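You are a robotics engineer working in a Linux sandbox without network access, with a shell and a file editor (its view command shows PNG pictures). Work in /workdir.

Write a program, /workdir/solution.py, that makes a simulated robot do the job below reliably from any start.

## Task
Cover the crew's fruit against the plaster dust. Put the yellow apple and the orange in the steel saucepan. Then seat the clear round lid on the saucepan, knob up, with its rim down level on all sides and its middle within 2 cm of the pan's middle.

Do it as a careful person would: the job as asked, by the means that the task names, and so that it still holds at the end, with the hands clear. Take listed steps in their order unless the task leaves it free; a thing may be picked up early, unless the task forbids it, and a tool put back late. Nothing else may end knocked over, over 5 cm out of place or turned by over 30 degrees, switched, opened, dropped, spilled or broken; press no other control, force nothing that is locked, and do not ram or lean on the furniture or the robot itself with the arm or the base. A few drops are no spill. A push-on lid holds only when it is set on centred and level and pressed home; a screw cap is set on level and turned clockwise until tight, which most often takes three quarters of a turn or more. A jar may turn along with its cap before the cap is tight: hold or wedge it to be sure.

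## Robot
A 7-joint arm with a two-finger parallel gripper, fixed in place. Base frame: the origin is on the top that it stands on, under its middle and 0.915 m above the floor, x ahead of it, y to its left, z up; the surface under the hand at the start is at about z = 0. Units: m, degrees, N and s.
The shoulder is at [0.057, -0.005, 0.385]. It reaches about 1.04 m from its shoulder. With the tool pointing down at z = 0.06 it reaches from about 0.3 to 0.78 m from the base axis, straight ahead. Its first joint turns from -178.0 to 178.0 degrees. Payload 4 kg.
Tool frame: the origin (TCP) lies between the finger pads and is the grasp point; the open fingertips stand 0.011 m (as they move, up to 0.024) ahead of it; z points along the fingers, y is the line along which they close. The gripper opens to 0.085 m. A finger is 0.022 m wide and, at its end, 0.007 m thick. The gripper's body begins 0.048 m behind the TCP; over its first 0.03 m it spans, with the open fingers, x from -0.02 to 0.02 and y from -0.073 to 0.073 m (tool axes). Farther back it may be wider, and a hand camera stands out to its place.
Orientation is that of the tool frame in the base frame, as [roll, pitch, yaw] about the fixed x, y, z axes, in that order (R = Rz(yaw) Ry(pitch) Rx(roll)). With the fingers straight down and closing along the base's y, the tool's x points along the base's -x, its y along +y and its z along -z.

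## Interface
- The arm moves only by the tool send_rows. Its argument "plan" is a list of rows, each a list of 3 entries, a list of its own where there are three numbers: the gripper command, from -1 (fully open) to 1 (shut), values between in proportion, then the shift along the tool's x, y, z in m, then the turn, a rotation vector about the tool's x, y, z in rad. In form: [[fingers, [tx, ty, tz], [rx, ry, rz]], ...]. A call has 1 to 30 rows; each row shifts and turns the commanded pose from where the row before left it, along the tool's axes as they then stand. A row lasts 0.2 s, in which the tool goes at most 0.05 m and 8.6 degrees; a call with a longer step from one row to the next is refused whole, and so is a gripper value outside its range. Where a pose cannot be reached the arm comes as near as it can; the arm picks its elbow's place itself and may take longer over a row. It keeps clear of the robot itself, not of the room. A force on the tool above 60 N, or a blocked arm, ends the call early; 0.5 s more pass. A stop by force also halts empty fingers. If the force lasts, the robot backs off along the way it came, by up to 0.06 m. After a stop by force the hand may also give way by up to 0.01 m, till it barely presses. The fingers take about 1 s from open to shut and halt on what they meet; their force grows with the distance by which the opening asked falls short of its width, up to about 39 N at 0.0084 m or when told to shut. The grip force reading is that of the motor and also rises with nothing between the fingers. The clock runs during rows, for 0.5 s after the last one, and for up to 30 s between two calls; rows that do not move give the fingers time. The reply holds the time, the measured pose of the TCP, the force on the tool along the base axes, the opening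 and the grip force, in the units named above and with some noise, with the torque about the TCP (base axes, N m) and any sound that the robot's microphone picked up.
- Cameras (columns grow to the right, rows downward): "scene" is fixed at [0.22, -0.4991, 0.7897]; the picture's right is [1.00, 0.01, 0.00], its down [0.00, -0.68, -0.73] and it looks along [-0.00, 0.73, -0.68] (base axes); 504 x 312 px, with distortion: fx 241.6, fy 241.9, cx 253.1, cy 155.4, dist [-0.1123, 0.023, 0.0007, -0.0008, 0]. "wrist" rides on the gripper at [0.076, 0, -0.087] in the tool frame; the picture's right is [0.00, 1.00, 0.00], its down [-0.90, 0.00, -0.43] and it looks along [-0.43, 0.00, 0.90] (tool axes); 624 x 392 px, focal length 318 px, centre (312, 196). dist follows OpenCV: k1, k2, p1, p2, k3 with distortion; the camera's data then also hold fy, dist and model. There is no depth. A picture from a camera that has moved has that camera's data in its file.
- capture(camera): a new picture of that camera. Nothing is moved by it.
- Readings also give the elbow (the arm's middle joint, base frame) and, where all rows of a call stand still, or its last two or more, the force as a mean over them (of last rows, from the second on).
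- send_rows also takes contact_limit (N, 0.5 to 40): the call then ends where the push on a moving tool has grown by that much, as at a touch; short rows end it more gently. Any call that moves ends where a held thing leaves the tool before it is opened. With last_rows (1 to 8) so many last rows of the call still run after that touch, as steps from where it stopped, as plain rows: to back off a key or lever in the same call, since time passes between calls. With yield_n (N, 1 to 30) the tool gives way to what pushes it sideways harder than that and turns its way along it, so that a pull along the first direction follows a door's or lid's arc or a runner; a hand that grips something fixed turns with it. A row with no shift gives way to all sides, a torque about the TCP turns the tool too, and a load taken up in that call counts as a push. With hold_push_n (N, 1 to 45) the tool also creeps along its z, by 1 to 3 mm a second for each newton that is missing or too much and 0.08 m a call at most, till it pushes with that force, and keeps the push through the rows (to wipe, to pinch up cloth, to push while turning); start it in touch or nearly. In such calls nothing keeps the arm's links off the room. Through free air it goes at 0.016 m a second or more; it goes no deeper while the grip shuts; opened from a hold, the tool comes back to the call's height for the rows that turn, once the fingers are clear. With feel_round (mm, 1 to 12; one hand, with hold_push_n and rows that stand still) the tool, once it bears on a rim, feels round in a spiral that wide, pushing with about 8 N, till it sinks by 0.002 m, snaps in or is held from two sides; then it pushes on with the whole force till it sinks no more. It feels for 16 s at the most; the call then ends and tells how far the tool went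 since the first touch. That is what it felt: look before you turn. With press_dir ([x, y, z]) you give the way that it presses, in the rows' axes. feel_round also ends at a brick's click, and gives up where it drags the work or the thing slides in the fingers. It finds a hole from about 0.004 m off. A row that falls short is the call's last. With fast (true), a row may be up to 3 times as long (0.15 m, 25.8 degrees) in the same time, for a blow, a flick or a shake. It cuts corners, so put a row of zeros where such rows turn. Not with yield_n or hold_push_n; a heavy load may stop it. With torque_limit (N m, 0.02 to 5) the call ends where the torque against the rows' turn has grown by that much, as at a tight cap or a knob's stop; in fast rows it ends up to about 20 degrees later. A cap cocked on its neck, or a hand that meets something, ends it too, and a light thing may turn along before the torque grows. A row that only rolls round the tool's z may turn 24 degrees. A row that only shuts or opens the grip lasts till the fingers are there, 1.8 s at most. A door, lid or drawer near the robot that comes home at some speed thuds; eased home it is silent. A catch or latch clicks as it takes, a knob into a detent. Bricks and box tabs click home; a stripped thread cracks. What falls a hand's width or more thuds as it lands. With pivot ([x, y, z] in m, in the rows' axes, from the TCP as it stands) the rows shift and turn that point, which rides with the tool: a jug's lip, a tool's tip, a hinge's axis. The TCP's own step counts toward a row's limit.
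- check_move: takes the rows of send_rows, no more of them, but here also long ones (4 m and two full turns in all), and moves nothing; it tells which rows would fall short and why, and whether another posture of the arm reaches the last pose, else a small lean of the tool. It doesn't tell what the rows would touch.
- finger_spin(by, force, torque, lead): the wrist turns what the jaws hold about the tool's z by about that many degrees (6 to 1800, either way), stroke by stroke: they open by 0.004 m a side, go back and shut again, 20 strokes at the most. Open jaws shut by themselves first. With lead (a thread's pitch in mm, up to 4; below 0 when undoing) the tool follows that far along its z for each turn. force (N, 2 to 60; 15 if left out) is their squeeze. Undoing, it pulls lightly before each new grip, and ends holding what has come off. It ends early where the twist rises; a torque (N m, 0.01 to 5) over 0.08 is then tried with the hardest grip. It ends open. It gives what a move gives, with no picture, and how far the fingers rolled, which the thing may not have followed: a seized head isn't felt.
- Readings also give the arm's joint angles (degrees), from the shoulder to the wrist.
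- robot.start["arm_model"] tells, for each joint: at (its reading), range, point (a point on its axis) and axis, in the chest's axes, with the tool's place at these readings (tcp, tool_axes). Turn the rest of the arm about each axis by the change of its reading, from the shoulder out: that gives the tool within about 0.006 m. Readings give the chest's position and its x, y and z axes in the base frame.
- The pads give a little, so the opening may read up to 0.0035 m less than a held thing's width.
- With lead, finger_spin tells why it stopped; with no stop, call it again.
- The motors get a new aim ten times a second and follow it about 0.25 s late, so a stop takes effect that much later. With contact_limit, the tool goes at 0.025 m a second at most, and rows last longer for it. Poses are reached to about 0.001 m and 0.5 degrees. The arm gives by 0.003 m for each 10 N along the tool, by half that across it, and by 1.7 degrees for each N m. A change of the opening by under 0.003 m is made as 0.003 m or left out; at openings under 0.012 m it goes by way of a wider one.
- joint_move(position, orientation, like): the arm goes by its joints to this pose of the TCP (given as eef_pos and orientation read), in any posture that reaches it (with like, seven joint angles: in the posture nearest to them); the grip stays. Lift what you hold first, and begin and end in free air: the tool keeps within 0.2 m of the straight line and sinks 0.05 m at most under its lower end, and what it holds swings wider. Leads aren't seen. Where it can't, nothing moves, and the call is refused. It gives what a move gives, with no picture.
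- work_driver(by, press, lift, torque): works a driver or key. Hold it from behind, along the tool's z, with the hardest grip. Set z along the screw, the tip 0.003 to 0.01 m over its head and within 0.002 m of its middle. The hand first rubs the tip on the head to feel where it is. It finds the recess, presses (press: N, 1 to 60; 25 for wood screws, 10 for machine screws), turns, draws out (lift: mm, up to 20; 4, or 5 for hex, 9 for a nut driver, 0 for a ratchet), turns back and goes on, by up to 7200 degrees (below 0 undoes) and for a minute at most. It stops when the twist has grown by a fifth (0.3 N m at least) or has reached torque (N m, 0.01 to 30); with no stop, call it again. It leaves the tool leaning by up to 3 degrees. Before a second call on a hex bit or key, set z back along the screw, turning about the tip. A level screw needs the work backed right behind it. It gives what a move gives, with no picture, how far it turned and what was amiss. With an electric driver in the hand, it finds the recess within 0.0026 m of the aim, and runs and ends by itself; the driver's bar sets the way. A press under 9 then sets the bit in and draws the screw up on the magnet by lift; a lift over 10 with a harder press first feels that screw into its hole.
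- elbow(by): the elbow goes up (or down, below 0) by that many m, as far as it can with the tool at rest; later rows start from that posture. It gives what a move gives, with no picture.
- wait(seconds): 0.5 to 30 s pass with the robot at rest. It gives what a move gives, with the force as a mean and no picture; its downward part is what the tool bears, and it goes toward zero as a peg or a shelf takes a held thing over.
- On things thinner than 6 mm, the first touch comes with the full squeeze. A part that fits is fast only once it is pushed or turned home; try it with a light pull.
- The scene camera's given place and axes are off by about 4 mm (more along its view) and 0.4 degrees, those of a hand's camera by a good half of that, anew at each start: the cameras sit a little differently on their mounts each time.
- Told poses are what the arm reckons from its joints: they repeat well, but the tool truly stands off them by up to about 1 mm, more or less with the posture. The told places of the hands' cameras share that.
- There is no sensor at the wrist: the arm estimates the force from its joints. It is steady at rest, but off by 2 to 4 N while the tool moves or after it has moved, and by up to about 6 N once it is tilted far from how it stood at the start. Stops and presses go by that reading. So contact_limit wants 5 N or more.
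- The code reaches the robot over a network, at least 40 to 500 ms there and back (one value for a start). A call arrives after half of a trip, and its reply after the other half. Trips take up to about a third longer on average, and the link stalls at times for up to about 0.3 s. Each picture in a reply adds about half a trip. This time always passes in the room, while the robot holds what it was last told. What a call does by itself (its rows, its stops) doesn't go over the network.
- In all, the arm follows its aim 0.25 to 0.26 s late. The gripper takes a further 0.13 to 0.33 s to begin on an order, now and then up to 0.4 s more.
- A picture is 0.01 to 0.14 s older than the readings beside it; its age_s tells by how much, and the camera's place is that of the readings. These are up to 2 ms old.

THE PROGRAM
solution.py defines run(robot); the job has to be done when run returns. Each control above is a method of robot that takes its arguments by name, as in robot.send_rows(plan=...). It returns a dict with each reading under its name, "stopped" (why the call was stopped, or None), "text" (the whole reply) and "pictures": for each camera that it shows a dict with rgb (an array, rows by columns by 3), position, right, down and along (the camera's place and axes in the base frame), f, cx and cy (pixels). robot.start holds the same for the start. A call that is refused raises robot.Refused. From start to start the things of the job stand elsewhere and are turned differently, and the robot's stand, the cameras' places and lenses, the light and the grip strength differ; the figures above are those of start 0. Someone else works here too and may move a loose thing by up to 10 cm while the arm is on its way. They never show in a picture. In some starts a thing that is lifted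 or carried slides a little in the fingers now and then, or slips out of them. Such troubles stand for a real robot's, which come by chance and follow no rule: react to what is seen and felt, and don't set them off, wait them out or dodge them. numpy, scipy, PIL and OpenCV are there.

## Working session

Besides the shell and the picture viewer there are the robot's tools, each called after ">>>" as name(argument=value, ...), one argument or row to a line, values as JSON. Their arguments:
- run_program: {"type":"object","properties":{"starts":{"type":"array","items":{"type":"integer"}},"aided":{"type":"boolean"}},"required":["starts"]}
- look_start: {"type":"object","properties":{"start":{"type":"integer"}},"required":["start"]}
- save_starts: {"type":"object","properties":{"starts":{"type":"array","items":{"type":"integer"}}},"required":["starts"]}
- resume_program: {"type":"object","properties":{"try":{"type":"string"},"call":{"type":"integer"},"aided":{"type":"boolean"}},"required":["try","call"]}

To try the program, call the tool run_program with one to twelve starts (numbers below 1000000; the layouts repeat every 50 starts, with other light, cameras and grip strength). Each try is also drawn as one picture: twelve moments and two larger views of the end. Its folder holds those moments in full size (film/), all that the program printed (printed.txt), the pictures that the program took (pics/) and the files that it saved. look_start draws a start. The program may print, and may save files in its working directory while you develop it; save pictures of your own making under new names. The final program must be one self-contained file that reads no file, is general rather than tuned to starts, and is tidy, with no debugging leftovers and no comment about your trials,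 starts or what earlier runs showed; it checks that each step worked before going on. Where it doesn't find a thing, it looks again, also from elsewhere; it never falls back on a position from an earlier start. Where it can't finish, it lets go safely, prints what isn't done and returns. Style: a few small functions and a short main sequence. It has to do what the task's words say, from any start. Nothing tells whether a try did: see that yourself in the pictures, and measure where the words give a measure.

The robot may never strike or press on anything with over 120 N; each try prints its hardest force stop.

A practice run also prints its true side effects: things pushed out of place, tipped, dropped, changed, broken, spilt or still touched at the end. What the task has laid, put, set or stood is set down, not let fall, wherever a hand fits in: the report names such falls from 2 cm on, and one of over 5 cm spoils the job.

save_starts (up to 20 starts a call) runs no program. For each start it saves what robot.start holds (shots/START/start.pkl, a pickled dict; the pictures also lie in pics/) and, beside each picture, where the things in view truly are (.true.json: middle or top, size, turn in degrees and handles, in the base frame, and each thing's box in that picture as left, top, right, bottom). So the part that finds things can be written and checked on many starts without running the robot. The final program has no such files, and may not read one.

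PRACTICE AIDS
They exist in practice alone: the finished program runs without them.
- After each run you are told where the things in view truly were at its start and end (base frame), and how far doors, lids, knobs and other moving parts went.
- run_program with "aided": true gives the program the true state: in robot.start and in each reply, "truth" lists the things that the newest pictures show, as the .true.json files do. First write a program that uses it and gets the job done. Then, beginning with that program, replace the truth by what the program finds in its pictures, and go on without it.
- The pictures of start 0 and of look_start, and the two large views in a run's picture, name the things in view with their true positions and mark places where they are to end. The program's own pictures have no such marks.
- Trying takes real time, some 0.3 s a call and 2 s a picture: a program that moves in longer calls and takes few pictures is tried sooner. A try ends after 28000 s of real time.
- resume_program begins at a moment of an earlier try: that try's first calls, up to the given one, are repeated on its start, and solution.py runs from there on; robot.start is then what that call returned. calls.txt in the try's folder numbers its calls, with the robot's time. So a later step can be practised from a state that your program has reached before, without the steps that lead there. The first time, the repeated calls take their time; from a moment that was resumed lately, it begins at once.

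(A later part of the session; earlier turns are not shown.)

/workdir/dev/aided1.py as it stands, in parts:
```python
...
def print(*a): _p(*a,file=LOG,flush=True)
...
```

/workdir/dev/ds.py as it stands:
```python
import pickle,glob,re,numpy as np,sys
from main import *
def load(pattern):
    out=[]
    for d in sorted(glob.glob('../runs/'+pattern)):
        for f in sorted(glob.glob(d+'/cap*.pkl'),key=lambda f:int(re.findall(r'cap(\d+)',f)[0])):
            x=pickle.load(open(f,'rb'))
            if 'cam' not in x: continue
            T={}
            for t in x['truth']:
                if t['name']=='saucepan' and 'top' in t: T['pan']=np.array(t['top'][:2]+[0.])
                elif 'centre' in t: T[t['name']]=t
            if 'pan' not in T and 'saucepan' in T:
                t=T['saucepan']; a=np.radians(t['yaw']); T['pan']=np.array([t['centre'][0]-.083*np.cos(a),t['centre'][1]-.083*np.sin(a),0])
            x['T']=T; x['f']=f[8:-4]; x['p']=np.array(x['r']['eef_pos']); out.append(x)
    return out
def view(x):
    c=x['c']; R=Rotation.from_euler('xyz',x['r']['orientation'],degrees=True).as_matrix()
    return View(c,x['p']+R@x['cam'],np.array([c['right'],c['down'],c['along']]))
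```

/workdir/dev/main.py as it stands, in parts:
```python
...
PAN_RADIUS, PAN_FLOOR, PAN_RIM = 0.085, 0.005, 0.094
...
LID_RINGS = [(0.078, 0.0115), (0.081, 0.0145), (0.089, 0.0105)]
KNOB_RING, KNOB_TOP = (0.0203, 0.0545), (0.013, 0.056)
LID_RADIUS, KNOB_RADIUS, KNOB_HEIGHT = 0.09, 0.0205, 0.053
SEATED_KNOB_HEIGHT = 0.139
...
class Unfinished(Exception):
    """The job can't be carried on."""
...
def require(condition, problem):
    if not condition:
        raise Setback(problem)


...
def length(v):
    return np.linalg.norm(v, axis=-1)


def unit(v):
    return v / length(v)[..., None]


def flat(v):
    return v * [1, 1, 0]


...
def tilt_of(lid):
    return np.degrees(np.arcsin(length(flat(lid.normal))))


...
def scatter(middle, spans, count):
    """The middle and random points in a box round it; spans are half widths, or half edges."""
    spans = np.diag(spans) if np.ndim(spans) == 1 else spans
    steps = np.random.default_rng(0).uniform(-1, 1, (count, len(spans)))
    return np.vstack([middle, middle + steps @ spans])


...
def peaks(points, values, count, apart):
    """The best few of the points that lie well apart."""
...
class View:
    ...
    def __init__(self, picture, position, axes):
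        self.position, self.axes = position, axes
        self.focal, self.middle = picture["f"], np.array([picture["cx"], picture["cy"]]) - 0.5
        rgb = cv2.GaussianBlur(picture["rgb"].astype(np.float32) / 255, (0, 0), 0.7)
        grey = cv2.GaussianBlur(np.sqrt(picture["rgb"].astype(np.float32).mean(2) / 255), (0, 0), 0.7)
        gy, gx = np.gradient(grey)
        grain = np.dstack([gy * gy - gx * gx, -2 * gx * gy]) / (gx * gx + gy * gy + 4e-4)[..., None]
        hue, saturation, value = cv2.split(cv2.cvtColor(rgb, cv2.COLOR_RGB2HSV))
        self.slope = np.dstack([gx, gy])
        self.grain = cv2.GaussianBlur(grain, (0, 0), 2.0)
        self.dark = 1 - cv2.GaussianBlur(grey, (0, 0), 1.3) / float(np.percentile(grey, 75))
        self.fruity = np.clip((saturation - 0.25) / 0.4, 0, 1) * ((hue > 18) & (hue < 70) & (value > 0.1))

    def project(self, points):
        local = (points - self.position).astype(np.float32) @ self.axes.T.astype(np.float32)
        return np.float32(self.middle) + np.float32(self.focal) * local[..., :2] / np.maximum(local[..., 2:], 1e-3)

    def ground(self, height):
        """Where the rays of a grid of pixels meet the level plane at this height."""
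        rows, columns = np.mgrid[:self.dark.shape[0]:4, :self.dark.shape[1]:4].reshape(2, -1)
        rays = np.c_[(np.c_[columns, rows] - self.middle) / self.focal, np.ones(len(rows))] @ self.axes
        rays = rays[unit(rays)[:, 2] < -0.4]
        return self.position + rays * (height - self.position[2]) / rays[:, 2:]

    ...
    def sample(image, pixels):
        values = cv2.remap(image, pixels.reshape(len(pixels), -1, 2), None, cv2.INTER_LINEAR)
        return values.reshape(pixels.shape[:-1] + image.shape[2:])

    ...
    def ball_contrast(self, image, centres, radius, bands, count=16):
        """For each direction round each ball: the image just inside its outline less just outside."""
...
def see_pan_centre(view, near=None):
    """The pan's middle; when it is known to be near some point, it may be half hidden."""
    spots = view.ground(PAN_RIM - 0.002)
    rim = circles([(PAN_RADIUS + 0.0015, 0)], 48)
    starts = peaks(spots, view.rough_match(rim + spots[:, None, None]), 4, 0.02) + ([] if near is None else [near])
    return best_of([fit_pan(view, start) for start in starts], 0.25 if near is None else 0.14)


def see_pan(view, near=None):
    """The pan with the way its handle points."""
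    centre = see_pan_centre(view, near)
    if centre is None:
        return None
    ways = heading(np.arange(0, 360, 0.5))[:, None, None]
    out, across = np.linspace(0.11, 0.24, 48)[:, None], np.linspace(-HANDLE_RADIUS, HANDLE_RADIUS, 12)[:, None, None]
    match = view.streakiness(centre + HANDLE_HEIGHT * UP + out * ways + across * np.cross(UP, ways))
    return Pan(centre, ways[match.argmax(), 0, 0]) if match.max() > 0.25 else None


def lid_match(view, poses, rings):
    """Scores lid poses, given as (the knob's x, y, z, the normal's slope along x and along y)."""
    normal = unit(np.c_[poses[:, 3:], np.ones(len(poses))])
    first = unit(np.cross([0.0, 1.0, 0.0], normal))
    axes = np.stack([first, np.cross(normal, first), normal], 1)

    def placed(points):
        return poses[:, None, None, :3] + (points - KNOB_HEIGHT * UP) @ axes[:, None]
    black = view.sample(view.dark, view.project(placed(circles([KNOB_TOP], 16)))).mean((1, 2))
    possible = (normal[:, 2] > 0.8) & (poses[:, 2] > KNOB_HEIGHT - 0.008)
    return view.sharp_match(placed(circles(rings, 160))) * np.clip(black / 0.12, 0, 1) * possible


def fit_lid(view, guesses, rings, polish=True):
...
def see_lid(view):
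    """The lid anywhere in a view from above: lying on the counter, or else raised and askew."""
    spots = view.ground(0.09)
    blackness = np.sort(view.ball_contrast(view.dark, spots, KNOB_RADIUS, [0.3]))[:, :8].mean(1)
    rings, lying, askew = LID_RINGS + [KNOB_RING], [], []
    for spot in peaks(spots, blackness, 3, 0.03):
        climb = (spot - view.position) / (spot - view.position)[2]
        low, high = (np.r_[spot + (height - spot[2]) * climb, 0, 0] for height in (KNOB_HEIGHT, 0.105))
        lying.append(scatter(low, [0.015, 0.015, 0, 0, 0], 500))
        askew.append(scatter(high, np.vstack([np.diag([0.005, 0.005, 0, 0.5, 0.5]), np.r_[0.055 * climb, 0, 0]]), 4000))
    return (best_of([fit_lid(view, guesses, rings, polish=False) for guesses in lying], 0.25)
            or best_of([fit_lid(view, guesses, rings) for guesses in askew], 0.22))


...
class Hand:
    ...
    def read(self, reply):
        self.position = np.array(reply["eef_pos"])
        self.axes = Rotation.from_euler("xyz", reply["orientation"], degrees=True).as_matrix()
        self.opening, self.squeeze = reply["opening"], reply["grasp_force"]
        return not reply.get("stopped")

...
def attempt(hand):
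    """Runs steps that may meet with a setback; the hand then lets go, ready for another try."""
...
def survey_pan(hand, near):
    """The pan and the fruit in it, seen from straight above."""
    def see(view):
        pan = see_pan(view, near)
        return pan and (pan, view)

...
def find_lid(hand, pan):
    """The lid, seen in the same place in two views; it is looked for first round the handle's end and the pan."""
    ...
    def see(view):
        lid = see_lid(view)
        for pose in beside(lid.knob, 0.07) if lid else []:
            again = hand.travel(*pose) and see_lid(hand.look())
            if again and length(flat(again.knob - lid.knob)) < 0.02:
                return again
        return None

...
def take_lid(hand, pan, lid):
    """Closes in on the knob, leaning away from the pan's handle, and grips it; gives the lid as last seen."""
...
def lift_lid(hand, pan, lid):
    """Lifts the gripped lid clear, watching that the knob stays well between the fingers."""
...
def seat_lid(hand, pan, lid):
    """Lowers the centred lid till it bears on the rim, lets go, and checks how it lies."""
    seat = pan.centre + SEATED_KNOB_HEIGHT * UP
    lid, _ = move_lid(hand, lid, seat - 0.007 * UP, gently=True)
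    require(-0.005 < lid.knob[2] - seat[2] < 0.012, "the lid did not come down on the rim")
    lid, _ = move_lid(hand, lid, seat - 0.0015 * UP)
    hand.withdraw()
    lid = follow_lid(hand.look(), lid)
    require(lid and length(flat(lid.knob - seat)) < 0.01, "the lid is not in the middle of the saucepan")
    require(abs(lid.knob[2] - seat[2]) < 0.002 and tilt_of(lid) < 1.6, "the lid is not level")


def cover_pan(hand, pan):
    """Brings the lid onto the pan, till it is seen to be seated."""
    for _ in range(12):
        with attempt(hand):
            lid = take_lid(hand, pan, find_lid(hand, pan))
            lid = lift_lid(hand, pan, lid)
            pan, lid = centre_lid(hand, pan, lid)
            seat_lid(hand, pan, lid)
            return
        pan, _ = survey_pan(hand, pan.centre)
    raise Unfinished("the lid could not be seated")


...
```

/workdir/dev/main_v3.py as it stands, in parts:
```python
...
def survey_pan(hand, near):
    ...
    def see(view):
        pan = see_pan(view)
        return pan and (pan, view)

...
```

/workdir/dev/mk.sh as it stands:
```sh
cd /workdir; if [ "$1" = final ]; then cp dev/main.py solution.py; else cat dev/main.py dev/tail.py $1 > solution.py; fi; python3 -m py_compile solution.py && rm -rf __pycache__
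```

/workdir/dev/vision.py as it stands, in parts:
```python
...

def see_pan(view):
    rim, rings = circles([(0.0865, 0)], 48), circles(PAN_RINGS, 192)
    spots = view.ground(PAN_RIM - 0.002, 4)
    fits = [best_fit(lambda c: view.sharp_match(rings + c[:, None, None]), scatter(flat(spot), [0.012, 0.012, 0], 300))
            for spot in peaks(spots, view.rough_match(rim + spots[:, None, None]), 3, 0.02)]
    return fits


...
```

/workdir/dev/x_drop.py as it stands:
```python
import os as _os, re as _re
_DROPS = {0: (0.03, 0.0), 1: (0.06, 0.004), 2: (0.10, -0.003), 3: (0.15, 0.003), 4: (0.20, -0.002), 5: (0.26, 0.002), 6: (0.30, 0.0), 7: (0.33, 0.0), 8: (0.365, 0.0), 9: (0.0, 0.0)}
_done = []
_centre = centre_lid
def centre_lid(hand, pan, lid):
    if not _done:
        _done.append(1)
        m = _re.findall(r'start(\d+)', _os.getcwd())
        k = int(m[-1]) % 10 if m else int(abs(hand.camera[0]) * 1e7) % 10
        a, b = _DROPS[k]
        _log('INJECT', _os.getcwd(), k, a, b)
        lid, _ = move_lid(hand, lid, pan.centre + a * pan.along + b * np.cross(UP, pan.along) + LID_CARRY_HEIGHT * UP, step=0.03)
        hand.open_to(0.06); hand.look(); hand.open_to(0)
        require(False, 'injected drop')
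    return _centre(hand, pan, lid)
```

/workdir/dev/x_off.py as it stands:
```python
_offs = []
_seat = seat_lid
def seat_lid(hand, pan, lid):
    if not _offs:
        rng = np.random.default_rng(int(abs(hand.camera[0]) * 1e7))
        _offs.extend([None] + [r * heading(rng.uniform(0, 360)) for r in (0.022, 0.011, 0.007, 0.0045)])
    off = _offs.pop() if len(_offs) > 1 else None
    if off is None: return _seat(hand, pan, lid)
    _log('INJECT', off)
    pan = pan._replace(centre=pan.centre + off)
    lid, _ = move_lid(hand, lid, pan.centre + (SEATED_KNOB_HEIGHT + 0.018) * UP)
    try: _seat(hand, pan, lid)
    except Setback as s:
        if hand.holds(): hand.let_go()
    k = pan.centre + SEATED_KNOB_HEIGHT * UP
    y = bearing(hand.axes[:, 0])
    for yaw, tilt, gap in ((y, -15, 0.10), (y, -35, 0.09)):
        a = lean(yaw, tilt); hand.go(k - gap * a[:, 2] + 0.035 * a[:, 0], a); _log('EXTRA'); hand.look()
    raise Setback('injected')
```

```bash
cd /workdir/dev && cat > t_spot.py <<'E'
from ds import *
D=[x for p in ('018_*','019_*','020_*','015_start2[13]','017_start2[56]') for x in load(p) if x['p'][2]>.29 and 'saucepan lid' in x['T']]
rows=[]; n=0
for x in D:
    t=x['T']['saucepan lid']; k=np.array(t['handles'][0]); n+=1
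    if k[2]<.06 and n%3: continue
    v=view(x);  px=v.project(k[None])[0]
    if not(25<px[0]<600 and 25<px[1]<370) or unit(k-v.position)[2]>-.6: continue
    if px[1]>235 and (px[0]<215 or px[0]>410): continue
    rgb=x['c']['rgb'].astype(np.float32)/255
    val=cv2.GaussianBlur(np.sqrt(rgb.max(2)),(0,0),1.0); b2=val/np.percentile(val,75)
    S=np.vstack([v.ground(h) for h in (.06,.135)]); P=v.project(S); mid=v.sample(b2,P[:,None])[:,0]
    def rk(b):
        pk=peaks(P,b,8,22); r=[i for i,p in enumerate(pk) if length(p-px)<9]
        return r[0] if r else 9
    out=[]
    for band in ([.15],[.22],[.3]):
        c=-v.ball_contrast(b2,S,KNOB_RADIUS,band)
        out+=[rk(np.sort(c)[:,:8].mean(1)),rk(np.clip(c/.1,-1,1).mean(1)),rk(np.clip(c/.2,-1,1).mean(1)),rk(np.clip(c/.15,-1,1).mean(1)-np.maximum(mid-.75,0)*3)]
    rows.append((x['f'],round(float(k[2]),3),*out))
R=np.array([r[2:] for r in rows]); z=np.array([r[1] for r in rows])
for name,m in (('low',z<.06),('mid',(z>=.06)&(z<.11)),('high',z>=.11)):
    print(name,m.sum(),'rank0',(R[m]==0).sum(0),'<3',(R[m]<3).sum(0),'<5',(R[m]<5).sum(0))
for r in rows:
    if min(r[2:])>2: print(r)
E
time python3 t_spot.py
```

```text
low 63 rank0 [60 61 59 45 57 60 60 44 51 61 62 43] <3 [62 62 62 55 62 63 63 54 63 63 63 51] <5 [63 63 63 56 63 63 63 55 63 63 63 54]
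mid 5 rank0 [5 5 5 5 5 4 5 5 5 5 5 5] <3 [5 5 5 5 5 5 5 5 5 5 5 5] <5 [5 5 5 5 5 5 5 5 5 5 5 5]
high 56 rank0 [52 51 52 48 47 48 50 43 39 45 44 41] <3 [55 55 56 51 51 48 51 47 49 51 52 47] <5 [56 56 56 51 53 53 55 49 54 53 55 49]
real	0m42.278s
user	0m39.431s
sys	0m2.800s
```

```bash
cd /workdir/dev && python3 - <<'E'
s=open('main.py').read()
s=s.replace('''        self.dark = 1 - cv2.GaussianBlur(grey, (0, 0), 1.3) / float(np.percentile(grey, 75))
''','''        self.bright = np.sqrt(cv2.GaussianBlur(value, (0, 0), 0.7) / float(np.percentile(value, 75)))
        self.dark = 1 - self.bright
''')
old=s[s.index('    spots = view.ground(0.09)'):s.index('        lying.append(')]
new='''    spots = np.vstack([view.ground(KNOB_HEIGHT), view.ground(SEATED_KNOB_HEIGHT)])
    blackness = np.clip(view.ball_contrast(view.bright, spots, KNOB_RADIUS, [0.15]) / -0.2, -1, 1).mean(1)
    rings, lying, askew = LID_RINGS + [KNOB_RING], [], []
    for ray in peaks(unit(spots - view.position), blackness, 3, 0.07):
        climb = ray / ray[2]
        low, high = (np.r_[view.position + (z - view.position[2]) * climb, 0, 0] for z in (KNOB_HEIGHT, 0.105))
'''
s=s.replace(old,new)
s=s.replace('possible = (normal[:, 2] > 0.8)','possible = (normal[:, 2] > 0.7)')
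open('main.py','w').write(s)
E
cat > t_lid.py <<'E'
from ds import *
import main, multiprocessing as mp
D=[x for p in sys.argv[1:] for x in load(p) if x['p'][2]>.29]
def one(i):
    x=D[i]; v=view(x); sc=[]
    bo=main.best_of
    def b(f,l): sc.append(round(float(max(q[1] for q in f)),2)); return bo(f,l)
    main.best_of=b; lid=see_lid(v); main.best_of=bo
    t=x['T'].get('saucepan lid'); vis=False; k=None
    if t:
        k=np.array(t['handles'][0]); px=v.project(k[None])[0]
        vis=40<px[0]<585 and 40<px[1]<350 and unit(k-v.position)[2]<-.6 and not(px[1]>235 and (px[0]<215 or px[0]>410))
    err=None if lid is None else (9 if k is None else float(length(lid.knob-k)))
    return x['f'],vis,None if k is None else round(float(k[2]),3),err,sc,None if lid is None else round(tilt_of(lid),1),t and t.get('tilt')
if __name__=='__main__':
    cv2.setNumThreads(1)
    with mp.Pool(2) as p: R=p.map(one,range(len(D)),4)
    ok=[r for r in R if r[3] is not None and r[3]<.008]
    print(len(R),'ok',len(ok),'err mm',np.percentile([r[3]*1e3 for r in ok],[50,90,100]).round(1))
    print('true lying scores',np.percentile([r[4][-1] for r in ok if len(r[4])==1],[0,5,50]),'askew',np.percentile([r[4][-1] for r in ok if len(r[4])==2],[0,5,50]))
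    print('lying score when askew',max(r[4][0] for r in ok if len(r[4])==2),'none: top',sorted([r[4] for r in R if r[3] is None],key=max)[-6:])
    for r in R:
        if r[3] is None and r[1]: print('MISS',r)
        elif r[3] is not None and r[3]>=.008: print('WRONG',r)
E
time OMP_NUM_THREADS=1 python3 t_lid.py '019_*' '020_*' '015_start22' '018_start1[26]'
```

```text
323 ok 199 err mm [1.8 2.9 5.8]
true lying scores [0.25 0.26 0.33] askew [0.22 0.26 0.37]
lying score when askew 0.25 none: top [[0.15, 0.2], [0.16, 0.2], [0.17, 0.2], [0.14, 0.2], [0.09, 0.2], [0.16, 0.21]]
WRONG ('019_start34/cap47', np.False_, 0.142, 0.7629636489331827, [0.09, 0.26], np.float64(45.6), 3)
MISS ('020_start30/cap16', True, 0.052, None, [0.09, 0.14], None, 0)
WRONG ('020_start31/cap38', False, 0.146, 0.010473299361456004, [0.16, 0.23], np.float64(11.2), 0)
WRONG ('020_start31/cap40', False, 0.146, 0.009795985706569713, [0.15, 0.24], np.float64(1.9), 0)
WRONG ('015_start22/cap40', np.False_, -60.918, 127.10637739292152, [0.09, 0.22], np.float64(44.9), 94)
WRONG ('018_start12/cap01', np.False_, 0.052, 0.013211910068874642, [0.27], np.float64(0.0), 0)
real	2m34.106s
user	4m54.445s
sys	0m2.277s
```

```bash
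cd /workdir/dev; cat > t_fin.py <<'E'
from ds import *
import multiprocessing as mp
D=[x for p in ('015_*','016_*','017_*','018_*','019_*','020_*') for x in load(p) if .18<x['p'][2]<.27 and x['r']['opening']>.08 and 'saucepan lid' in x['T'] and x['T']['saucepan lid']['centre'][2]>.11 and length(flat(x['p']-x['T']['saucepan lid']['centre']))<.09]
def one(i):
    x=D[i]; v=view(x); t=x['T']['saucepan lid']; k=np.array(t['handles'][0]); out=[]
    pose=np.r_[k[:2]+.001,.139,0,0]
    g=np.vstack([scatter(pose, [0.002, 0.002, 0.025, 0, 0], 500),scatter(pose, [0.01, 0.01, 0.016, 0, 0], 1500),scatter(pose, [0.01, 0.01, 0.016, 0.12, 0.12], 1500)])
    for rings in (LID_RINGS,LID_RINGS+[KNOB_RING]):
        lid,s=fit_lid(v,g,rings); out+=[(lid.knob[2]-.139)*1e3,tilt_of(lid),s]
    return x['f'],round(float(np.degrees(np.arcsin(Rotation.from_euler('xyz',x['r']['orientation'],degrees=True).as_matrix()[2,0])))),t['centre'][2],t.get('tilt'),np.round(out,2).tolist()
if __name__=='__main__':
    cv2.setNumThreads(1)
    with mp.Pool(2) as p:
        for r in p.map(one,range(len(D))): print(*r)
E
time OMP_NUM_THREADS=1 python3 t_fin.py
```

```text
015_start16/cap40 -27 0.116 0 [1.68, 0.7, 0.37, 1.39, 0.82, 0.33]
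015_start17/cap28 -28 0.115 0 [0.12, 0.47, 0.35, -0.03, 0.58, 0.32]
015_start18/cap28 -28 0.115 0 [0.0, 0.28, 0.38, -0.21, 0.34, 0.35]
015_start19/cap28 -25 0.116 0 [1.26, 0.77, 0.35, 1.21, 0.84, 0.33]
015_start21/cap32 -28 0.115 0 [0.63, 0.16, 0.39, 0.69, 0.24, 0.36]
015_start23/cap28 -26 0.115 0 [0.85, 0.35, 0.4, 0.92, 0.39, 0.36]
015_start3/cap28 -28 0.115 0 [0.61, 1.21, 0.35, 0.18, 0.53, 0.31]
016_start22/cap29 -28 0.115 0 [0.72, 0.5, 0.37, 0.46, 0.64, 0.34]
016_start24/cap43 -27 0.115 0 [1.62, 0.44, 0.39, 1.6, 0.44, 0.35]
017_start25/cap34 -27 0.116 0 [1.54, 0.83, 0.42, 1.52, 0.73, 0.39]
017_start26/cap29 -28 0.115 0 [0.78, 0.39, 0.41, 0.37, 0.17, 0.37]
017_start27/cap29 -28 0.115 0 [1.06, 0.41, 0.39, 0.86, 0.43, 0.34]
017_start28/cap29 -27 0.116 0 [1.31, 0.38, 0.41, 1.14, 0.52, 0.37]
017_start29/cap29 -28 0.116 0 [1.27, 0.39, 0.39, 1.17, 0.42, 0.36]
017_start30/cap29 -27 0.115 0 [0.14, 0.4, 0.37, -0.1, 0.38, 0.32]
017_start31/cap29 -28 0.115 0 [0.96, 1.09, 0.39, 0.76, 0.22, 0.35]
017_start32/cap29 -28 0.115 0 [0.78, 0.86, 0.39, 0.68, 0.88, 0.35]
018_start12/cap31 -28 0.115 0 [0.41, 0.38, 0.44, 0.87, 0.28, 0.38]
018_start16/cap29 -28 0.116 0 [1.52, 1.65, 0.37, 1.9, 0.42, 0.32]
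018_start2/cap37 -27 0.115 0 [0.96, 0.37, 0.4, 1.32, 0.07, 0.36]
018_start3/cap29 -28 0.115 0 [0.43, 1.27, 0.35, -0.17, 1.24, 0.31]
018_start6/cap29 -28 0.115 0 [0.34, 0.35, 0.39, 0.09, 0.47, 0.35]
018_start7/cap50 -28 0.115 0 [0.5, 1.08, 0.37, 0.32, 1.02, 0.33]
019_start16/cap31 -24 0.115 0 [1.01, 0.41, 0.33, 0.98, 0.46, 0.31]
019_start16/cap32 -15 0.115 0 [1.03, 0.27, 0.36, 0.55, 0.51, 0.33]
019_start16/cap33 -35 0.115 0 [0.56, 0.66, 0.3, 0.4, 0.8, 0.28]
019_start33/cap30 -28 0.116 0 [1.41, 0.24, 0.39, 1.24, 0.24, 0.35]
019_start33/cap31 -15 0.116 0 [1.48, 0.45, 0.4, 0.92, 0.23, 0.36]
019_start33/cap32 -35 0.116 0 [1.1, 0.38, 0.33, 1.16, 0.36, 0.3]
019_start34/cap30 -26 0.119 3 [3.84, 2.89, 0.39, 3.59, 2.95, 0.35]
019_start34/cap31 -15 0.119 3 [4.18, 2.79, 0.4, 3.81, 2.94, 0.36]
019_start34/cap32 -35 0.119 3 [3.74, 3.22, 0.34, 3.94, 3.14, 0.34]
020_start33/cap46 -27 0.116 0 [1.38, 0.56, 0.38, 1.52, 0.55, 0.35]
020_start34/cap40 -26 0.116 0 [1.15, 0.48, 0.34, 0.46, 0.93, 0.32]
020_start35/cap40 -28 0.116 0 [1.5, 0.55, 0.41, 1.45, 0.55, 0.36]
020_start36/cap40 -26 0.116 0 [1.33, 0.28, 0.41, 1.21, 0.26, 0.39]
020_start37/cap55 -47 0.116 0 [0.76, 0.49, 0.37, 1.18, 0.42, 0.36]
real	0m12.900s
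user	0m19.760s
sys	0m1.006s
```

```bash
cd /workdir && python3 - <<'E'
s=open('dev/main.py').read()
s=s.replace('''def see_pan(view, near=None):
    """The pan with the way its handle points."""
    centre = see_pan_centre(view, near)
''','''def see_pan(view):
    """The pan with the way its handle points."""
    centre = see_pan_centre(view)
''')
s=s.replace('pan = see_pan(view, near)','pan = see_pan(view)')
s=s.replace('''    require(abs(lid.knob[2] - seat[2]) < 0.002 and tilt_of(lid) < 1.6, "the lid is not level")
''','''    widest_gap = abs(lid.knob[2] - seat[2]) + LID_RADIUS * length(flat(lid.normal))
    require(widest_gap < 0.0055, "the lid's rim is not down on all sides")
''')
old=s[s.index('    for _ in range(12):\n        with attempt(hand):'):s.index('    raise Unfinished("the lid could not be seated")')]
new='''    for tries in range(12):
        lid = find_lid(hand, pan)
        if tries and lid.knob[2] < PAN_RIM + 0.02:
            pan, _ = survey_pan(hand, pan.centre)
        with attempt(hand):
            lid = take_lid(hand, pan, lid)
            lid = lift_lid(hand, pan, lid)
            pan, lid = centre_lid(hand, pan, lid)
            seat_lid(hand, pan, lid)
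            return
'''
s=s.replace(old,new)
s=s.replace('if again and length(flat(again.knob - lid.knob)) < 0.02:','if again and length(again.knob - lid.knob) < 0.02:')
open('dev/main.py','w').write(s)
E
sed -i 's/^    for yaw, tilt, gap in .*/    for yaw, tilt, gap in ():/' dev/x_off.py; bash dev/mk.sh dev/x_drop.py
```

```text
(no output)
```

>>> run_program(
  starts=[30,31,32,39,38,14],
  aided=true,
)

```text
start 30: the program ran to its end; ended at 303 s after 157 calls; force stops 0; side effects: none; picture: runs/021_start30/film.png
truly, at the start (base frame, m): apple middle [0.859, 0.072, 0.033], turned -75.0 degrees; saucepan top [0.4, 0.0, 0.005], turned 0.0 degrees; orange middle [1.003, 0.032, 0.036], turned -129.0 degrees; saucepan lid middle [0.64, 0.02, 0.029], turned 180.0 degrees; saucepan middle [0.483, 0.0, 0.049], turned 0.0 degrees; cordless driver chuck middle [0.496, -0.23, 0.19], turned to -0.0 degrees (shut 0.0, open 360.0); cordless driver direction switch middle [0.388, -0.23, 0.222], slid to 0.0 (shut 0.0, open 0.012)
truly, at the end (base frame, m): apple middle [0.4, 0.043, 0.038], turned 16.0 degrees; orange middle [0.395, -0.032, 0.043], turned 137.0 degrees; saucepan lid middle [0.401, -0.001, 0.115], turned -175.0 degrees; saucepan middle [0.483, 0.0, 0.049], turned 0.0 degrees; cordless driver direction switch middle [0.388, -0.23, 0.222], slid to 0.0 (shut 0.0, open 0.012); cordless drill direction switch middle [0.23, -0.188, 0.222], slid to 0.0 (shut 0.0, open 0.012); cordless driver chuck middle [0.496, -0.23, 0.19], turned to -0.0 degrees (shut 0.0, open 360.0); cordless driver middle [0.409, -0.23, 0.131], turned -90.0 degrees; cordless driver trigger middle [0.43, -0.23, 0.142], slid to -0.0 (shut 0.0, open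 0.007); cordless drill middle [0.23, -0.209, 0.131], turned 180.0 degrees; nine-volt battery middle [0.515, -0.15, 0.023], turned -90.0 degrees; nine-volt battery middle [0.515, -0.205, 0.023], turned -90.0 degrees; battery pack middle [0.414, -0.23, 0.023], turned -90.0 degrees; battery tester button middle [0.6, -0.16, 0.027], slid to -0.0 (shut 0.0, open 0.003); cordless drill chuck middle [0.23, -0.298, 0.19], turned to -0.0 degrees (shut 0.0, open 360.0); battery pack middle [0.23, -0.214, 0.023], turned 180.0 degrees
truly, parts that move: cordless driver chuck turns from 0 (shut) to 360 (open) degrees: -0 at the start, -0 to -0 on the way, -0 at the end; cordless driver direction switch slides from 0 (shut) to 12 (open) mm: 0 at the start, 0 to 0 on the way, 0 at the end; cordless driver trigger slides from 0 (shut) to 7 (open) mm: -0 at the start, -0 to -0 on the way, -0 at the end; cordless drill direction switch slides from 0 (shut) to 12 (open) mm: 0 at the start, 0 to 0 on the way, 0 at the end; battery tester button slides from 0 (shut) to 3 (open) mm: -0 at the start, -0 to -0 on the way, -0 at the end; monoxide alarm test button slides from 0 (shut) to 3 (open) mm: -0 at the start, -0 to -0 on the way, -0 at the end; smoke alarm test button slides from 0 (shut) to 3 (open) mm: -0 at the start, -0 to -0 on the way, -0 at the end; cordless drill trigger slides from 0 (shut) to 7 (open) mm: -0 at the start, -0 to -0 on the way, -0 at the end
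Setback: injected drop.
Done: the apple and the orange are in the saucepan, and the lid is seated on it.

start 31: the program ran to its end; ended at 230 s after 154 calls; force stops 0; side effects: none; picture: runs/021_start31/film.png
truly, at the start (base frame, m): apple middle [0.968, 0.118, 0.033], turned 82.0 degrees; saucepan top [0.4, 0.0, 0.005], turned 0.0 degrees; orange middle [0.94, -0.036, 0.036], turned -23.0 degrees; saucepan lid middle [0.64, 0.02, 0.029], turned 180.0 degrees; saucepan middle [0.483, 0.0, 0.049], turned 0.0 degrees
truly, at the end (base frame, m): apple middle [0.399, -0.033, 0.038], turned -20.0 degrees; orange middle [0.4, 0.039, 0.041], turned 69.0 degrees; saucepan lid middle [0.4, -0.001, 0.116], turned -170.0 degrees; saucepan middle [0.483, 0.0, 0.049], turned 0.0 degrees; cordless driver direction switch middle [0.388, -0.23, 0.222], slid to 0.0 (shut 0.0, open 0.012); cordless driver chuck middle [0.496, -0.23, 0.19], turned to -0.0 degrees (shut 0.0, open 360.0); cordless driver middle [0.409, -0.23, 0.131], turned -90.0 degrees; cordless driver trigger middle [0.43, -0.23, 0.142], slid to -0.0 (shut 0.0, open 0.007); cordless drill middle [0.23, -0.209, 0.131], turned 180.0 degrees; nine-volt battery middle [0.515, -0.15, 0.023], turned -90.0 degrees; nine-volt battery middle [0.515, -0.205, 0.023], turned -90.0 degrees; battery pack middle [0.414, -0.23, 0.023], turned -90.0 degrees; battery tester button middle [0.6, -0.16, 0.027], slid to -0.0 (shut 0.0, open 0.003); cordless drill chuck middle [0.23, -0.298, 0.19], turned to -0.0 degrees (shut 0.0, open 360.0); battery pack middle [0.23, -0.214, 0.023], turned 180.0 degrees; battery tester middle [0.6, -0.2, 0.014], turned 180.0 degrees
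truly, parts that move: cordless driver chuck turns from 0 (shut) to 360 (open) degrees: -0 at the start, -0 to -0 on the way, -0 at the end; cordless driver direction switch slides from 0 (shut) to 12 (open) mm: 0 at the start, 0 to 0 on the way, 0 at the end; battery tester button slides from 0 (shut) to 3 (open) mm: -0 at the start, -0 to -0 on the way, -0 at the end; cordless driver trigger slides from 0 (shut) to 7 (open) mm: -0 at the start, -0 to -0 on the way, -0 at the end; monoxide alarm test button slides from 0 (shut) to 3 (open) mm: -0 at the start, -0 to -0 on the way, -0 at the end; smoke alarm test button slides from 0 (shut) to 3 (open) mm: -0 at the start, -0 to -0 on the way, -0 at the end; work light head turns from 0 (shut) to 60 (open) degrees: 0 at the start, 0 to 0 on the way, 0 at the end; cordless drill trigger slides from 0 (shut) to 7 (open) mm: -0 at the start, -0 to -0 on the way, -0 at the end
Setback: injected drop.
Done: the apple and the orange are in the saucepan, and the lid is seated on it.

start 32: the program ran to its end; ended at 247 s after 154 calls; force stops 0; side effects: none; picture: runs/021_start32/film.png
truly, at the start (base frame, m): apple middle [0.833, 0.11, 0.033], turned 140.0 degrees; saucepan top [0.4, 0.0, 0.005], turned 0.0 degrees; orange middle [0.987, -0.04, 0.036], turned 34.0 degrees; saucepan lid middle [0.64, 0.02, 0.029], turned 180.0 degrees; cordless driver direction switch middle [0.388, -0.23, 0.222], slid to 0.0 (shut 0.0, open 0.012); cordless driver chuck middle [0.496, -0.23, 0.19], turned to -0.0 degrees (shut 0.0, open 360.0); cordless driver middle [0.409, -0.23, 0.131], turned -90.0 degrees; cordless drill middle [0.23, -0.209, 0.131], turned 180.0 degrees; loose hinge screw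 middle [0.505, -0.375, 0.036], slid to 0.0002 (shut 0.0, open 0.014); nine-volt battery middle [0.515, -0.26, 0.023], turned -90.0 degrees; battery pack middle [0.414, -0.23, 0.023], turned -90.0 degrees; nine-volt battery middle [0.515, -0.205, 0.023], turned -90.0 degrees; nine-volt battery middle [0.515, -0.15, 0.023], turned -90.0 degrees; battery tester button middle [0.6, -0.16, 0.027], slid to -0.0 (shut 0.0, open 0.003); battery tester middle [0.6, -0.2, 0.014], turned 180.0 degrees; spare cabinet door middle [0.38, -0.465, 0.013], turned 180.0 degrees
truly, at the end (base frame, m): apple middle [0.402, 0.037, 0.038], turned -138.0 degrees; orange middle [0.399, -0.04, 0.042], turned -55.0 degrees; saucepan lid middle [0.401, -0.001, 0.115], turned -176.0 degrees; saucepan middle [0.483, 0.0, 0.049], turned 0.0 degrees; cordless driver direction switch middle [0.388, -0.23, 0.222], slid to 0.0 (shut 0.0, open 0.012); cordless driver chuck middle [0.496, -0.23, 0.19], turned to -0.0 degrees (shut 0.0, open 360.0); cordless driver middle [0.409, -0.23, 0.131], turned -90.0 degrees; cordless driver trigger middle [0.43, -0.23, 0.142], slid to -0.0 (shut 0.0, open 0.007); cordless drill middle [0.23, -0.209, 0.131], turned 180.0 degrees; nine-volt battery middle [0.515, -0.15, 0.023], turned -90.0 degrees; nine-volt battery middle [0.515, -0.205, 0.023], turned -90.0 degrees; battery pack middle [0.414, -0.23, 0.023], turned -90.0 degrees; battery tester button middle [0.6, -0.16, 0.027], slid to -0.0 (shut 0.0, open 0.003); cordless drill chuck middle [0.23, -0.298, 0.19], turned to -0.0 degrees (shut 0.0, open 360.0); battery pack middle [0.23, -0.214, 0.023], turned 180.0 degrees; battery tester middle [0.6, -0.2, 0.014], turned 180.0 degrees
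truly, parts that move: cordless driver direction switch slides from 0 (shut) to 12 (open) mm: 0 at the start, 0 to 0 on the way, 0 at the end; cordless driver chuck turns from 0 (shut) to 360 (open) degrees: -0 at the start, -0 to -0 on the way, -0 at the end; loose hinge screw slides from 0 (shut) to 14 (open) mm: 0.2 at the start, 0.2 to 0.2 on the way, 0.2 at the end; battery tester button slides from 0 (shut) to 3 (open) mm: -0 at the start, -0 to -0 on the way, -0 at the end; cordless driver trigger slides from 0 (shut) to 7 (open) mm: -0 at the start, -0 to -0 on the way, -0 at the end; monoxide alarm test button slides from 0 (shut) to 3 (open) mm: -0 at the start, -0 to -0 on the way, -0 at the end; smoke alarm test button slides from 0 (shut) to 3 (open) mm: -0 at the start, -0 to -0 on the way, -0 at the end; work light head turns from 0 (shut) to 60 (open) degrees: 0 at the start, 0 to 0 on the way, 0 at the end
Setback: injected drop.
Done: the apple and the orange are in the saucepan, and the lid is seated on it.

start 39: the program ran to its end; ended at 277 s after 181 calls; force stops 0; side effects: none; picture: runs/021_start39/film.png
truly, at the start (base frame, m): apple middle [0.922, -0.059, 0.033], turned -114.0 degrees; orange middle [1.003, 0.075, 0.036], turned 67.0 degrees; saucepan lid middle [0.64, 0.02, 0.029], turned -180.0 degrees; saucepan middle [0.483, 0.0, 0.049], turned 0.0 degrees; cordless driver chuck middle [0.497, -0.23, 0.19], turned to -0.0 degrees (shut 0.0, open 360.0); nine-volt battery middle [0.515, -0.15, 0.023], turned -90.0 degrees; cordless driver trigger middle [0.43, -0.23, 0.142], slid to -0.0 (shut 0.0, open 0.007); battery tester button middle [0.6, -0.16, 0.027], slid to -0.0 (shut 0.0, open 0.003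); cordless driver middle [0.409, -0.23, 0.131], turned -90.0 degrees; nine-volt battery middle [0.515, -0.205, 0.023], turned -90.0 degrees; battery tester middle [0.6, -0.2, 0.014], turned -180.0 degrees; monoxide alarm test button middle [0.74, -0.182, 0.039], slid to -0.0 (shut 0.0, open 0.003); battery pack middle [0.414, -0.23, 0.023], turned -90.0 degrees; nine-volt battery middle [0.515, -0.26, 0.023], turned -90.0 degrees; monoxide alarm middle [0.74, -0.21, 0.018], turned 180.0 degrees
truly, at the end (base frame, m): apple middle [0.401, 0.042, 0.038], turned -20.0 degrees; orange middle [0.405, -0.033, 0.042], turned -29.0 degrees; saucepan lid middle [0.4, -0.001, 0.115], turned 179.0 degrees; saucepan middle [0.483, 0.0, 0.049], turned 0.0 degrees; cordless driver direction switch middle [0.388, -0.23, 0.222], slid to 0.0 (shut 0.0, open 0.012); cordless driver chuck middle [0.497, -0.23, 0.19], turned to -0.0 degrees (shut 0.0, open 360.0); cordless driver middle [0.409, -0.23, 0.131], turned -90.0 degrees; cordless driver trigger middle [0.43, -0.23, 0.142], slid to -0.0 (shut 0.0, open 0.007); cordless drill middle [0.23, -0.209, 0.131], turned -180.0 degrees; nine-volt battery middle [0.515, -0.15, 0.023], turned -90.0 degrees; nine-volt battery middle [0.515, -0.205, 0.023], turned -90.0 degrees; battery pack middle [0.414, -0.23, 0.023], turned -90.0 degrees; battery tester button middle [0.6, -0.16, 0.027], slid to -0.0 (shut 0.0, open 0.003); cordless drill chuck middle [0.23, -0.298, 0.19], turned to -0.0 degrees (shut 0.0, open 360.0); battery pack middle [0.23, -0.214, 0.023], turned -180.0 degrees; battery tester middle [0.6, -0.2, 0.014], turned -180.0 degrees
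truly, parts that move: cordless driver chuck turns from 0 (shut) to 360 (open) degrees: -0 at the start, -0 to -0 on the way, -0 at the end; cordless driver trigger slides from 0 (shut) to 7 (open) mm: -0 at the start, -0 to -0 on the way, -0 at the end; battery tester button slides from 0 (shut) to 3 (open) mm: -0 at the start, -0 to -0 on the way, -0 at the end; monoxide alarm test button slides from 0 (shut) to 3 (open) mm: -0 at the start, -0 to -0 on the way, -0 at the end; smoke alarm test button slides from 0 (shut) to 3 (open) mm: -0 at the start, -0 to -0 on the way, -0 at the end; work light head turns from 0 (shut) to 60 (open) degrees: 0 at the start, 0 to 0 on the way, 0 at the end; cordless drill trigger slides from 0 (shut) to 7 (open) mm: -0 at the start, -0 to -0 on the way, -0 at the end; cordless driver direction switch slides from 0 (shut) to 12 (open) mm: 0 at the start, 0 to 0 on the way, 0 at the end
Setback: the lid is not where it was.
Setback: injected drop.
Done: the apple and the orange are in the saucepan, and the lid is seated on it.

start 38: the program ran to its end; ended at 243 s after 163 calls; force stops 0; side effects: none; picture: runs/021_start38/film.png
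truly, at the start (base frame, m): apple middle [0.891, 0.113, 0.033], turned -164.0 degrees; saucepan top [0.4, 0.0, 0.005], turned 0.0 degrees; orange middle [0.823, -0.072, 0.036], turned -154.0 degrees; saucepan lid middle [0.64, 0.02, 0.029], turned 180.0 degrees; cordless driver chuck middle [0.496, -0.23, 0.19], turned to -0.0 degrees (shut 0.0, open 360.0); cordless driver direction switch middle [0.388, -0.23, 0.222], slid to 0.0 (shut 0.0, open 0.012); cordless driver middle [0.409, -0.23, 0.131], turned -90.0 degrees; cordless drill direction switch middle [0.23, -0.188, 0.222], slid to 0.0 (shut 0.0, open 0.012); nine-volt battery middle [0.515, -0.15, 0.023], turned -90.0 degrees; battery tester button middle [0.6, -0.16, 0.027], slid to -0.0 (shut 0.0, open 0.003); saucepan middle [0.483, 0.0, 0.049], turned 0.0 degrees; nine-volt battery middle [0.515, -0.205, 0.023], turned -90.0 degrees; battery tester middle [0.6, -0.2, 0.014], turned 180.0 degrees; nine-volt battery middle [0.515, -0.26, 0.023], turned -90.0 degrees; cordless drill middle [0.23, -0.209, 0.131], turned 180.0 degrees; battery pack middle [0.414, -0.23, 0.023], turned -90.0 degrees
truly, at the end (base frame, m): apple middle [0.402, -0.037, 0.038], turned 101.0 degrees; orange middle [0.397, 0.039, 0.041], turned -58.0 degrees; saucepan lid middle [0.4, -0.002, 0.116], turned -174.0 degrees; saucepan middle [0.483, 0.0, 0.049], turned 0.0 degrees; cordless driver direction switch middle [0.388, -0.23, 0.222], slid to 0.0 (shut 0.0, open 0.012); cordless drill direction switch middle [0.23, -0.188, 0.222], slid to 0.0 (shut 0.0, open 0.012); cordless driver middle [0.409, -0.23, 0.131], turned -90.0 degrees; cordless driver chuck middle [0.496, -0.23, 0.19], turned to -0.0 degrees (shut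 0.0, open 360.0); cordless driver trigger middle [0.43, -0.23, 0.142], slid to -0.0 (shut 0.0, open 0.007); cordless drill middle [0.23, -0.209, 0.131], turned 180.0 degrees; nine-volt battery middle [0.515, -0.15, 0.023], turned -90.0 degrees; cordless drill chuck middle [0.23, -0.298, 0.19], turned to -0.0 degrees (shut 0.0, open 360.0); battery pack middle [0.414, -0.23, 0.023], turned -90.0 degrees; nine-volt battery middle [0.515, -0.205, 0.023], turned -90.0 degrees; battery tester button middle [0.6, -0.16, 0.027], slid to -0.0 (shut 0.0, open 0.003); battery pack middle [0.23, -0.214, 0.023], turned 180.0 degrees
truly, parts that move: cordless driver chuck turns from 0 (shut) to 360 (open) degrees: -0 at the start, -0 to -0 on the way, -0 at the end; cordless driver direction switch slides from 0 (shut) to 12 (open) mm: 0 at the start, 0 to 0 on the way, 0 at the end; cordless drill direction switch slides from 0 (shut) to 12 (open) mm: 0 at the start, 0 to 0 on the way, 0 at the end; battery tester button slides from 0 (shut) to 3 (open) mm: -0 at the start, -0 to -0 on the way, -0 at the end; cordless driver trigger slides from 0 (shut) to 7 (open) mm: -0 at the start, -0 to -0 on the way, -0 at the end; cordless drill chuck turns from 0 (shut) to 360 (open) degrees: -0 at the start, -0 to -0 on the way, -0 at the end; monoxide alarm test button slides from 0 (shut) to 3 (open) mm: -0 at the start, -0 to -0 on the way, -0 at the end; smoke alarm test button slides from 0 (shut) to 3 (open) mm: -0 at the start, -0 to -0 on the way, -0 at the end
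Setback: injected drop.
Done: the apple and the orange are in the saucepan, and the lid is seated on it.

start 14: the program ran to its end; ended at 246 s after 157 calls; force stops 0; side effects: none; picture: runs/021_start14/film.png
truly, at the start (base frame, m): apple middle [0.977, -0.054, 0.033], turned -89.0 degrees; saucepan top [0.4, 0.0, 0.005], turned 0.0 degrees; orange middle [0.936, 0.051, 0.036], turned -35.0 degrees; saucepan lid middle [0.64, 0.02, 0.029], turned 180.0 degrees; cordless driver direction switch middle [0.388, -0.23, 0.222], slid to 0.0 (shut 0.0, open 0.012); cordless driver chuck middle [0.496, -0.23, 0.19], turned to -0.0 degrees (shut 0.0, open 360.0); cordless drill chuck middle [0.23, -0.298, 0.19], turned to -0.0 degrees (shut 0.0, open 360.0); cordless driver middle [0.409, -0.23, 0.131], turned -90.0 degrees; cordless driver trigger middle [0.43, -0.23, 0.142], slid to -0.0 (shut 0.0, open 0.007); cordless drill direction switch middle [0.23, -0.188, 0.222], slid to 0.0 (shut 0.0, open 0.012); cordless drill middle [0.23, -0.209, 0.131], turned 180.0 degrees; loose hinge screw middle [0.505, -0.375, 0.036], slid to 0.0002 (shut 0.0, open 0.014); spare cabinet door middle [0.38, -0.465, 0.013], turned 180.0 degrees; battery pack middle [0.414, -0.23, 0.023], turned -90.0 degrees; nine-volt battery middle [0.515, -0.26, 0.023], turned -90.0 degrees; ochre tint pump middle [0.11, -0.568, 0.238], slid to -0.0 (shut 0.0, open 0.025)
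truly, at the end (base frame, m): apple middle [0.401, -0.037, 0.038], turned -179.0 degrees; orange middle [0.4, 0.038, 0.041], turned 54.0 degrees; saucepan lid middle [0.401, -0.001, 0.115], turned -176.0 degrees; saucepan middle [0.484, 0.003, 0.049], turned 3.0 degrees; cordless driver direction switch middle [0.388, -0.23, 0.222], slid to 0.0 (shut 0.0, open 0.012); cordless drill direction switch middle [0.23, -0.188, 0.222], slid to 0.0 (shut 0.0, open 0.012); cordless driver chuck middle [0.496, -0.23, 0.19], turned to -0.0 degrees (shut 0.0, open 360.0); cordless driver middle [0.409, -0.23, 0.131], turned -90.0 degrees; cordless driver trigger middle [0.43, -0.23, 0.142], slid to -0.0 (shut 0.0, open 0.007); cordless drill middle [0.23, -0.209, 0.131], turned 180.0 degrees; nine-volt battery middle [0.514, -0.156, 0.023], turned -101.0 degrees; cordless drill trigger middle [0.23, -0.23, 0.142], slid to -0.0 (shut 0.0, open 0.007); nine-volt battery middle [0.515, -0.205, 0.023], turned -90.0 degrees; battery pack middle [0.414, -0.23, 0.023], turned -90.0 degrees; battery tester button middle [0.597, -0.17, 0.027], slid to -0.0 (shut 0.0, open 0.003); cordless drill chuck middle [0.23, -0.298, 0.19], turned to -0.0 degrees (shut 0.0, open 360.0)
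truly, parts that move: cordless driver direction switch slides from 0 (shut) to 12 (open) mm: 0 at the start, 0 to 0 on the way, 0 at the end; cordless driver chuck turns from 0 (shut) to 360 (open) degrees: -0 at the start, -0 to -0 on the way, -0 at the end; cordless drill chuck turns from 0 (shut) to 360 (open) degrees: -0 at the start, -0 to -0 on the way, -0 at the end; cordless driver trigger slides from 0 (shut) to 7 (open) mm: -0 at the start, -0 to -0 on the way, -0 at the end; cordless drill direction switch slides from 0 (shut) to 12 (open) mm: 0 at the start, 0 to 0 on the way, 0 at the end; loose hinge screw slides from 0 (shut) to 14 (open) mm: 0.2 at the start, 0.2 to 0.2 on the way, 0.2 at the end; ochre tint pump slides from 0 (shut) to 25 (open) mm: -0 at the start, -0 to -0 on the way, -0 at the end; battery tester button slides from 0 (shut) to 3 (open) mm: -0 at the start, -0 to -0 on the way, -0 at the end
Setback: injected drop.
Done: the apple and the orange are in the saucepan, and the lid is seated on it.
```

```bash
cd /workdir && cp dev/main.py dev/main_v4.py; bash dev/mk.sh dev/x_off.py
```

```text
(no output)
```

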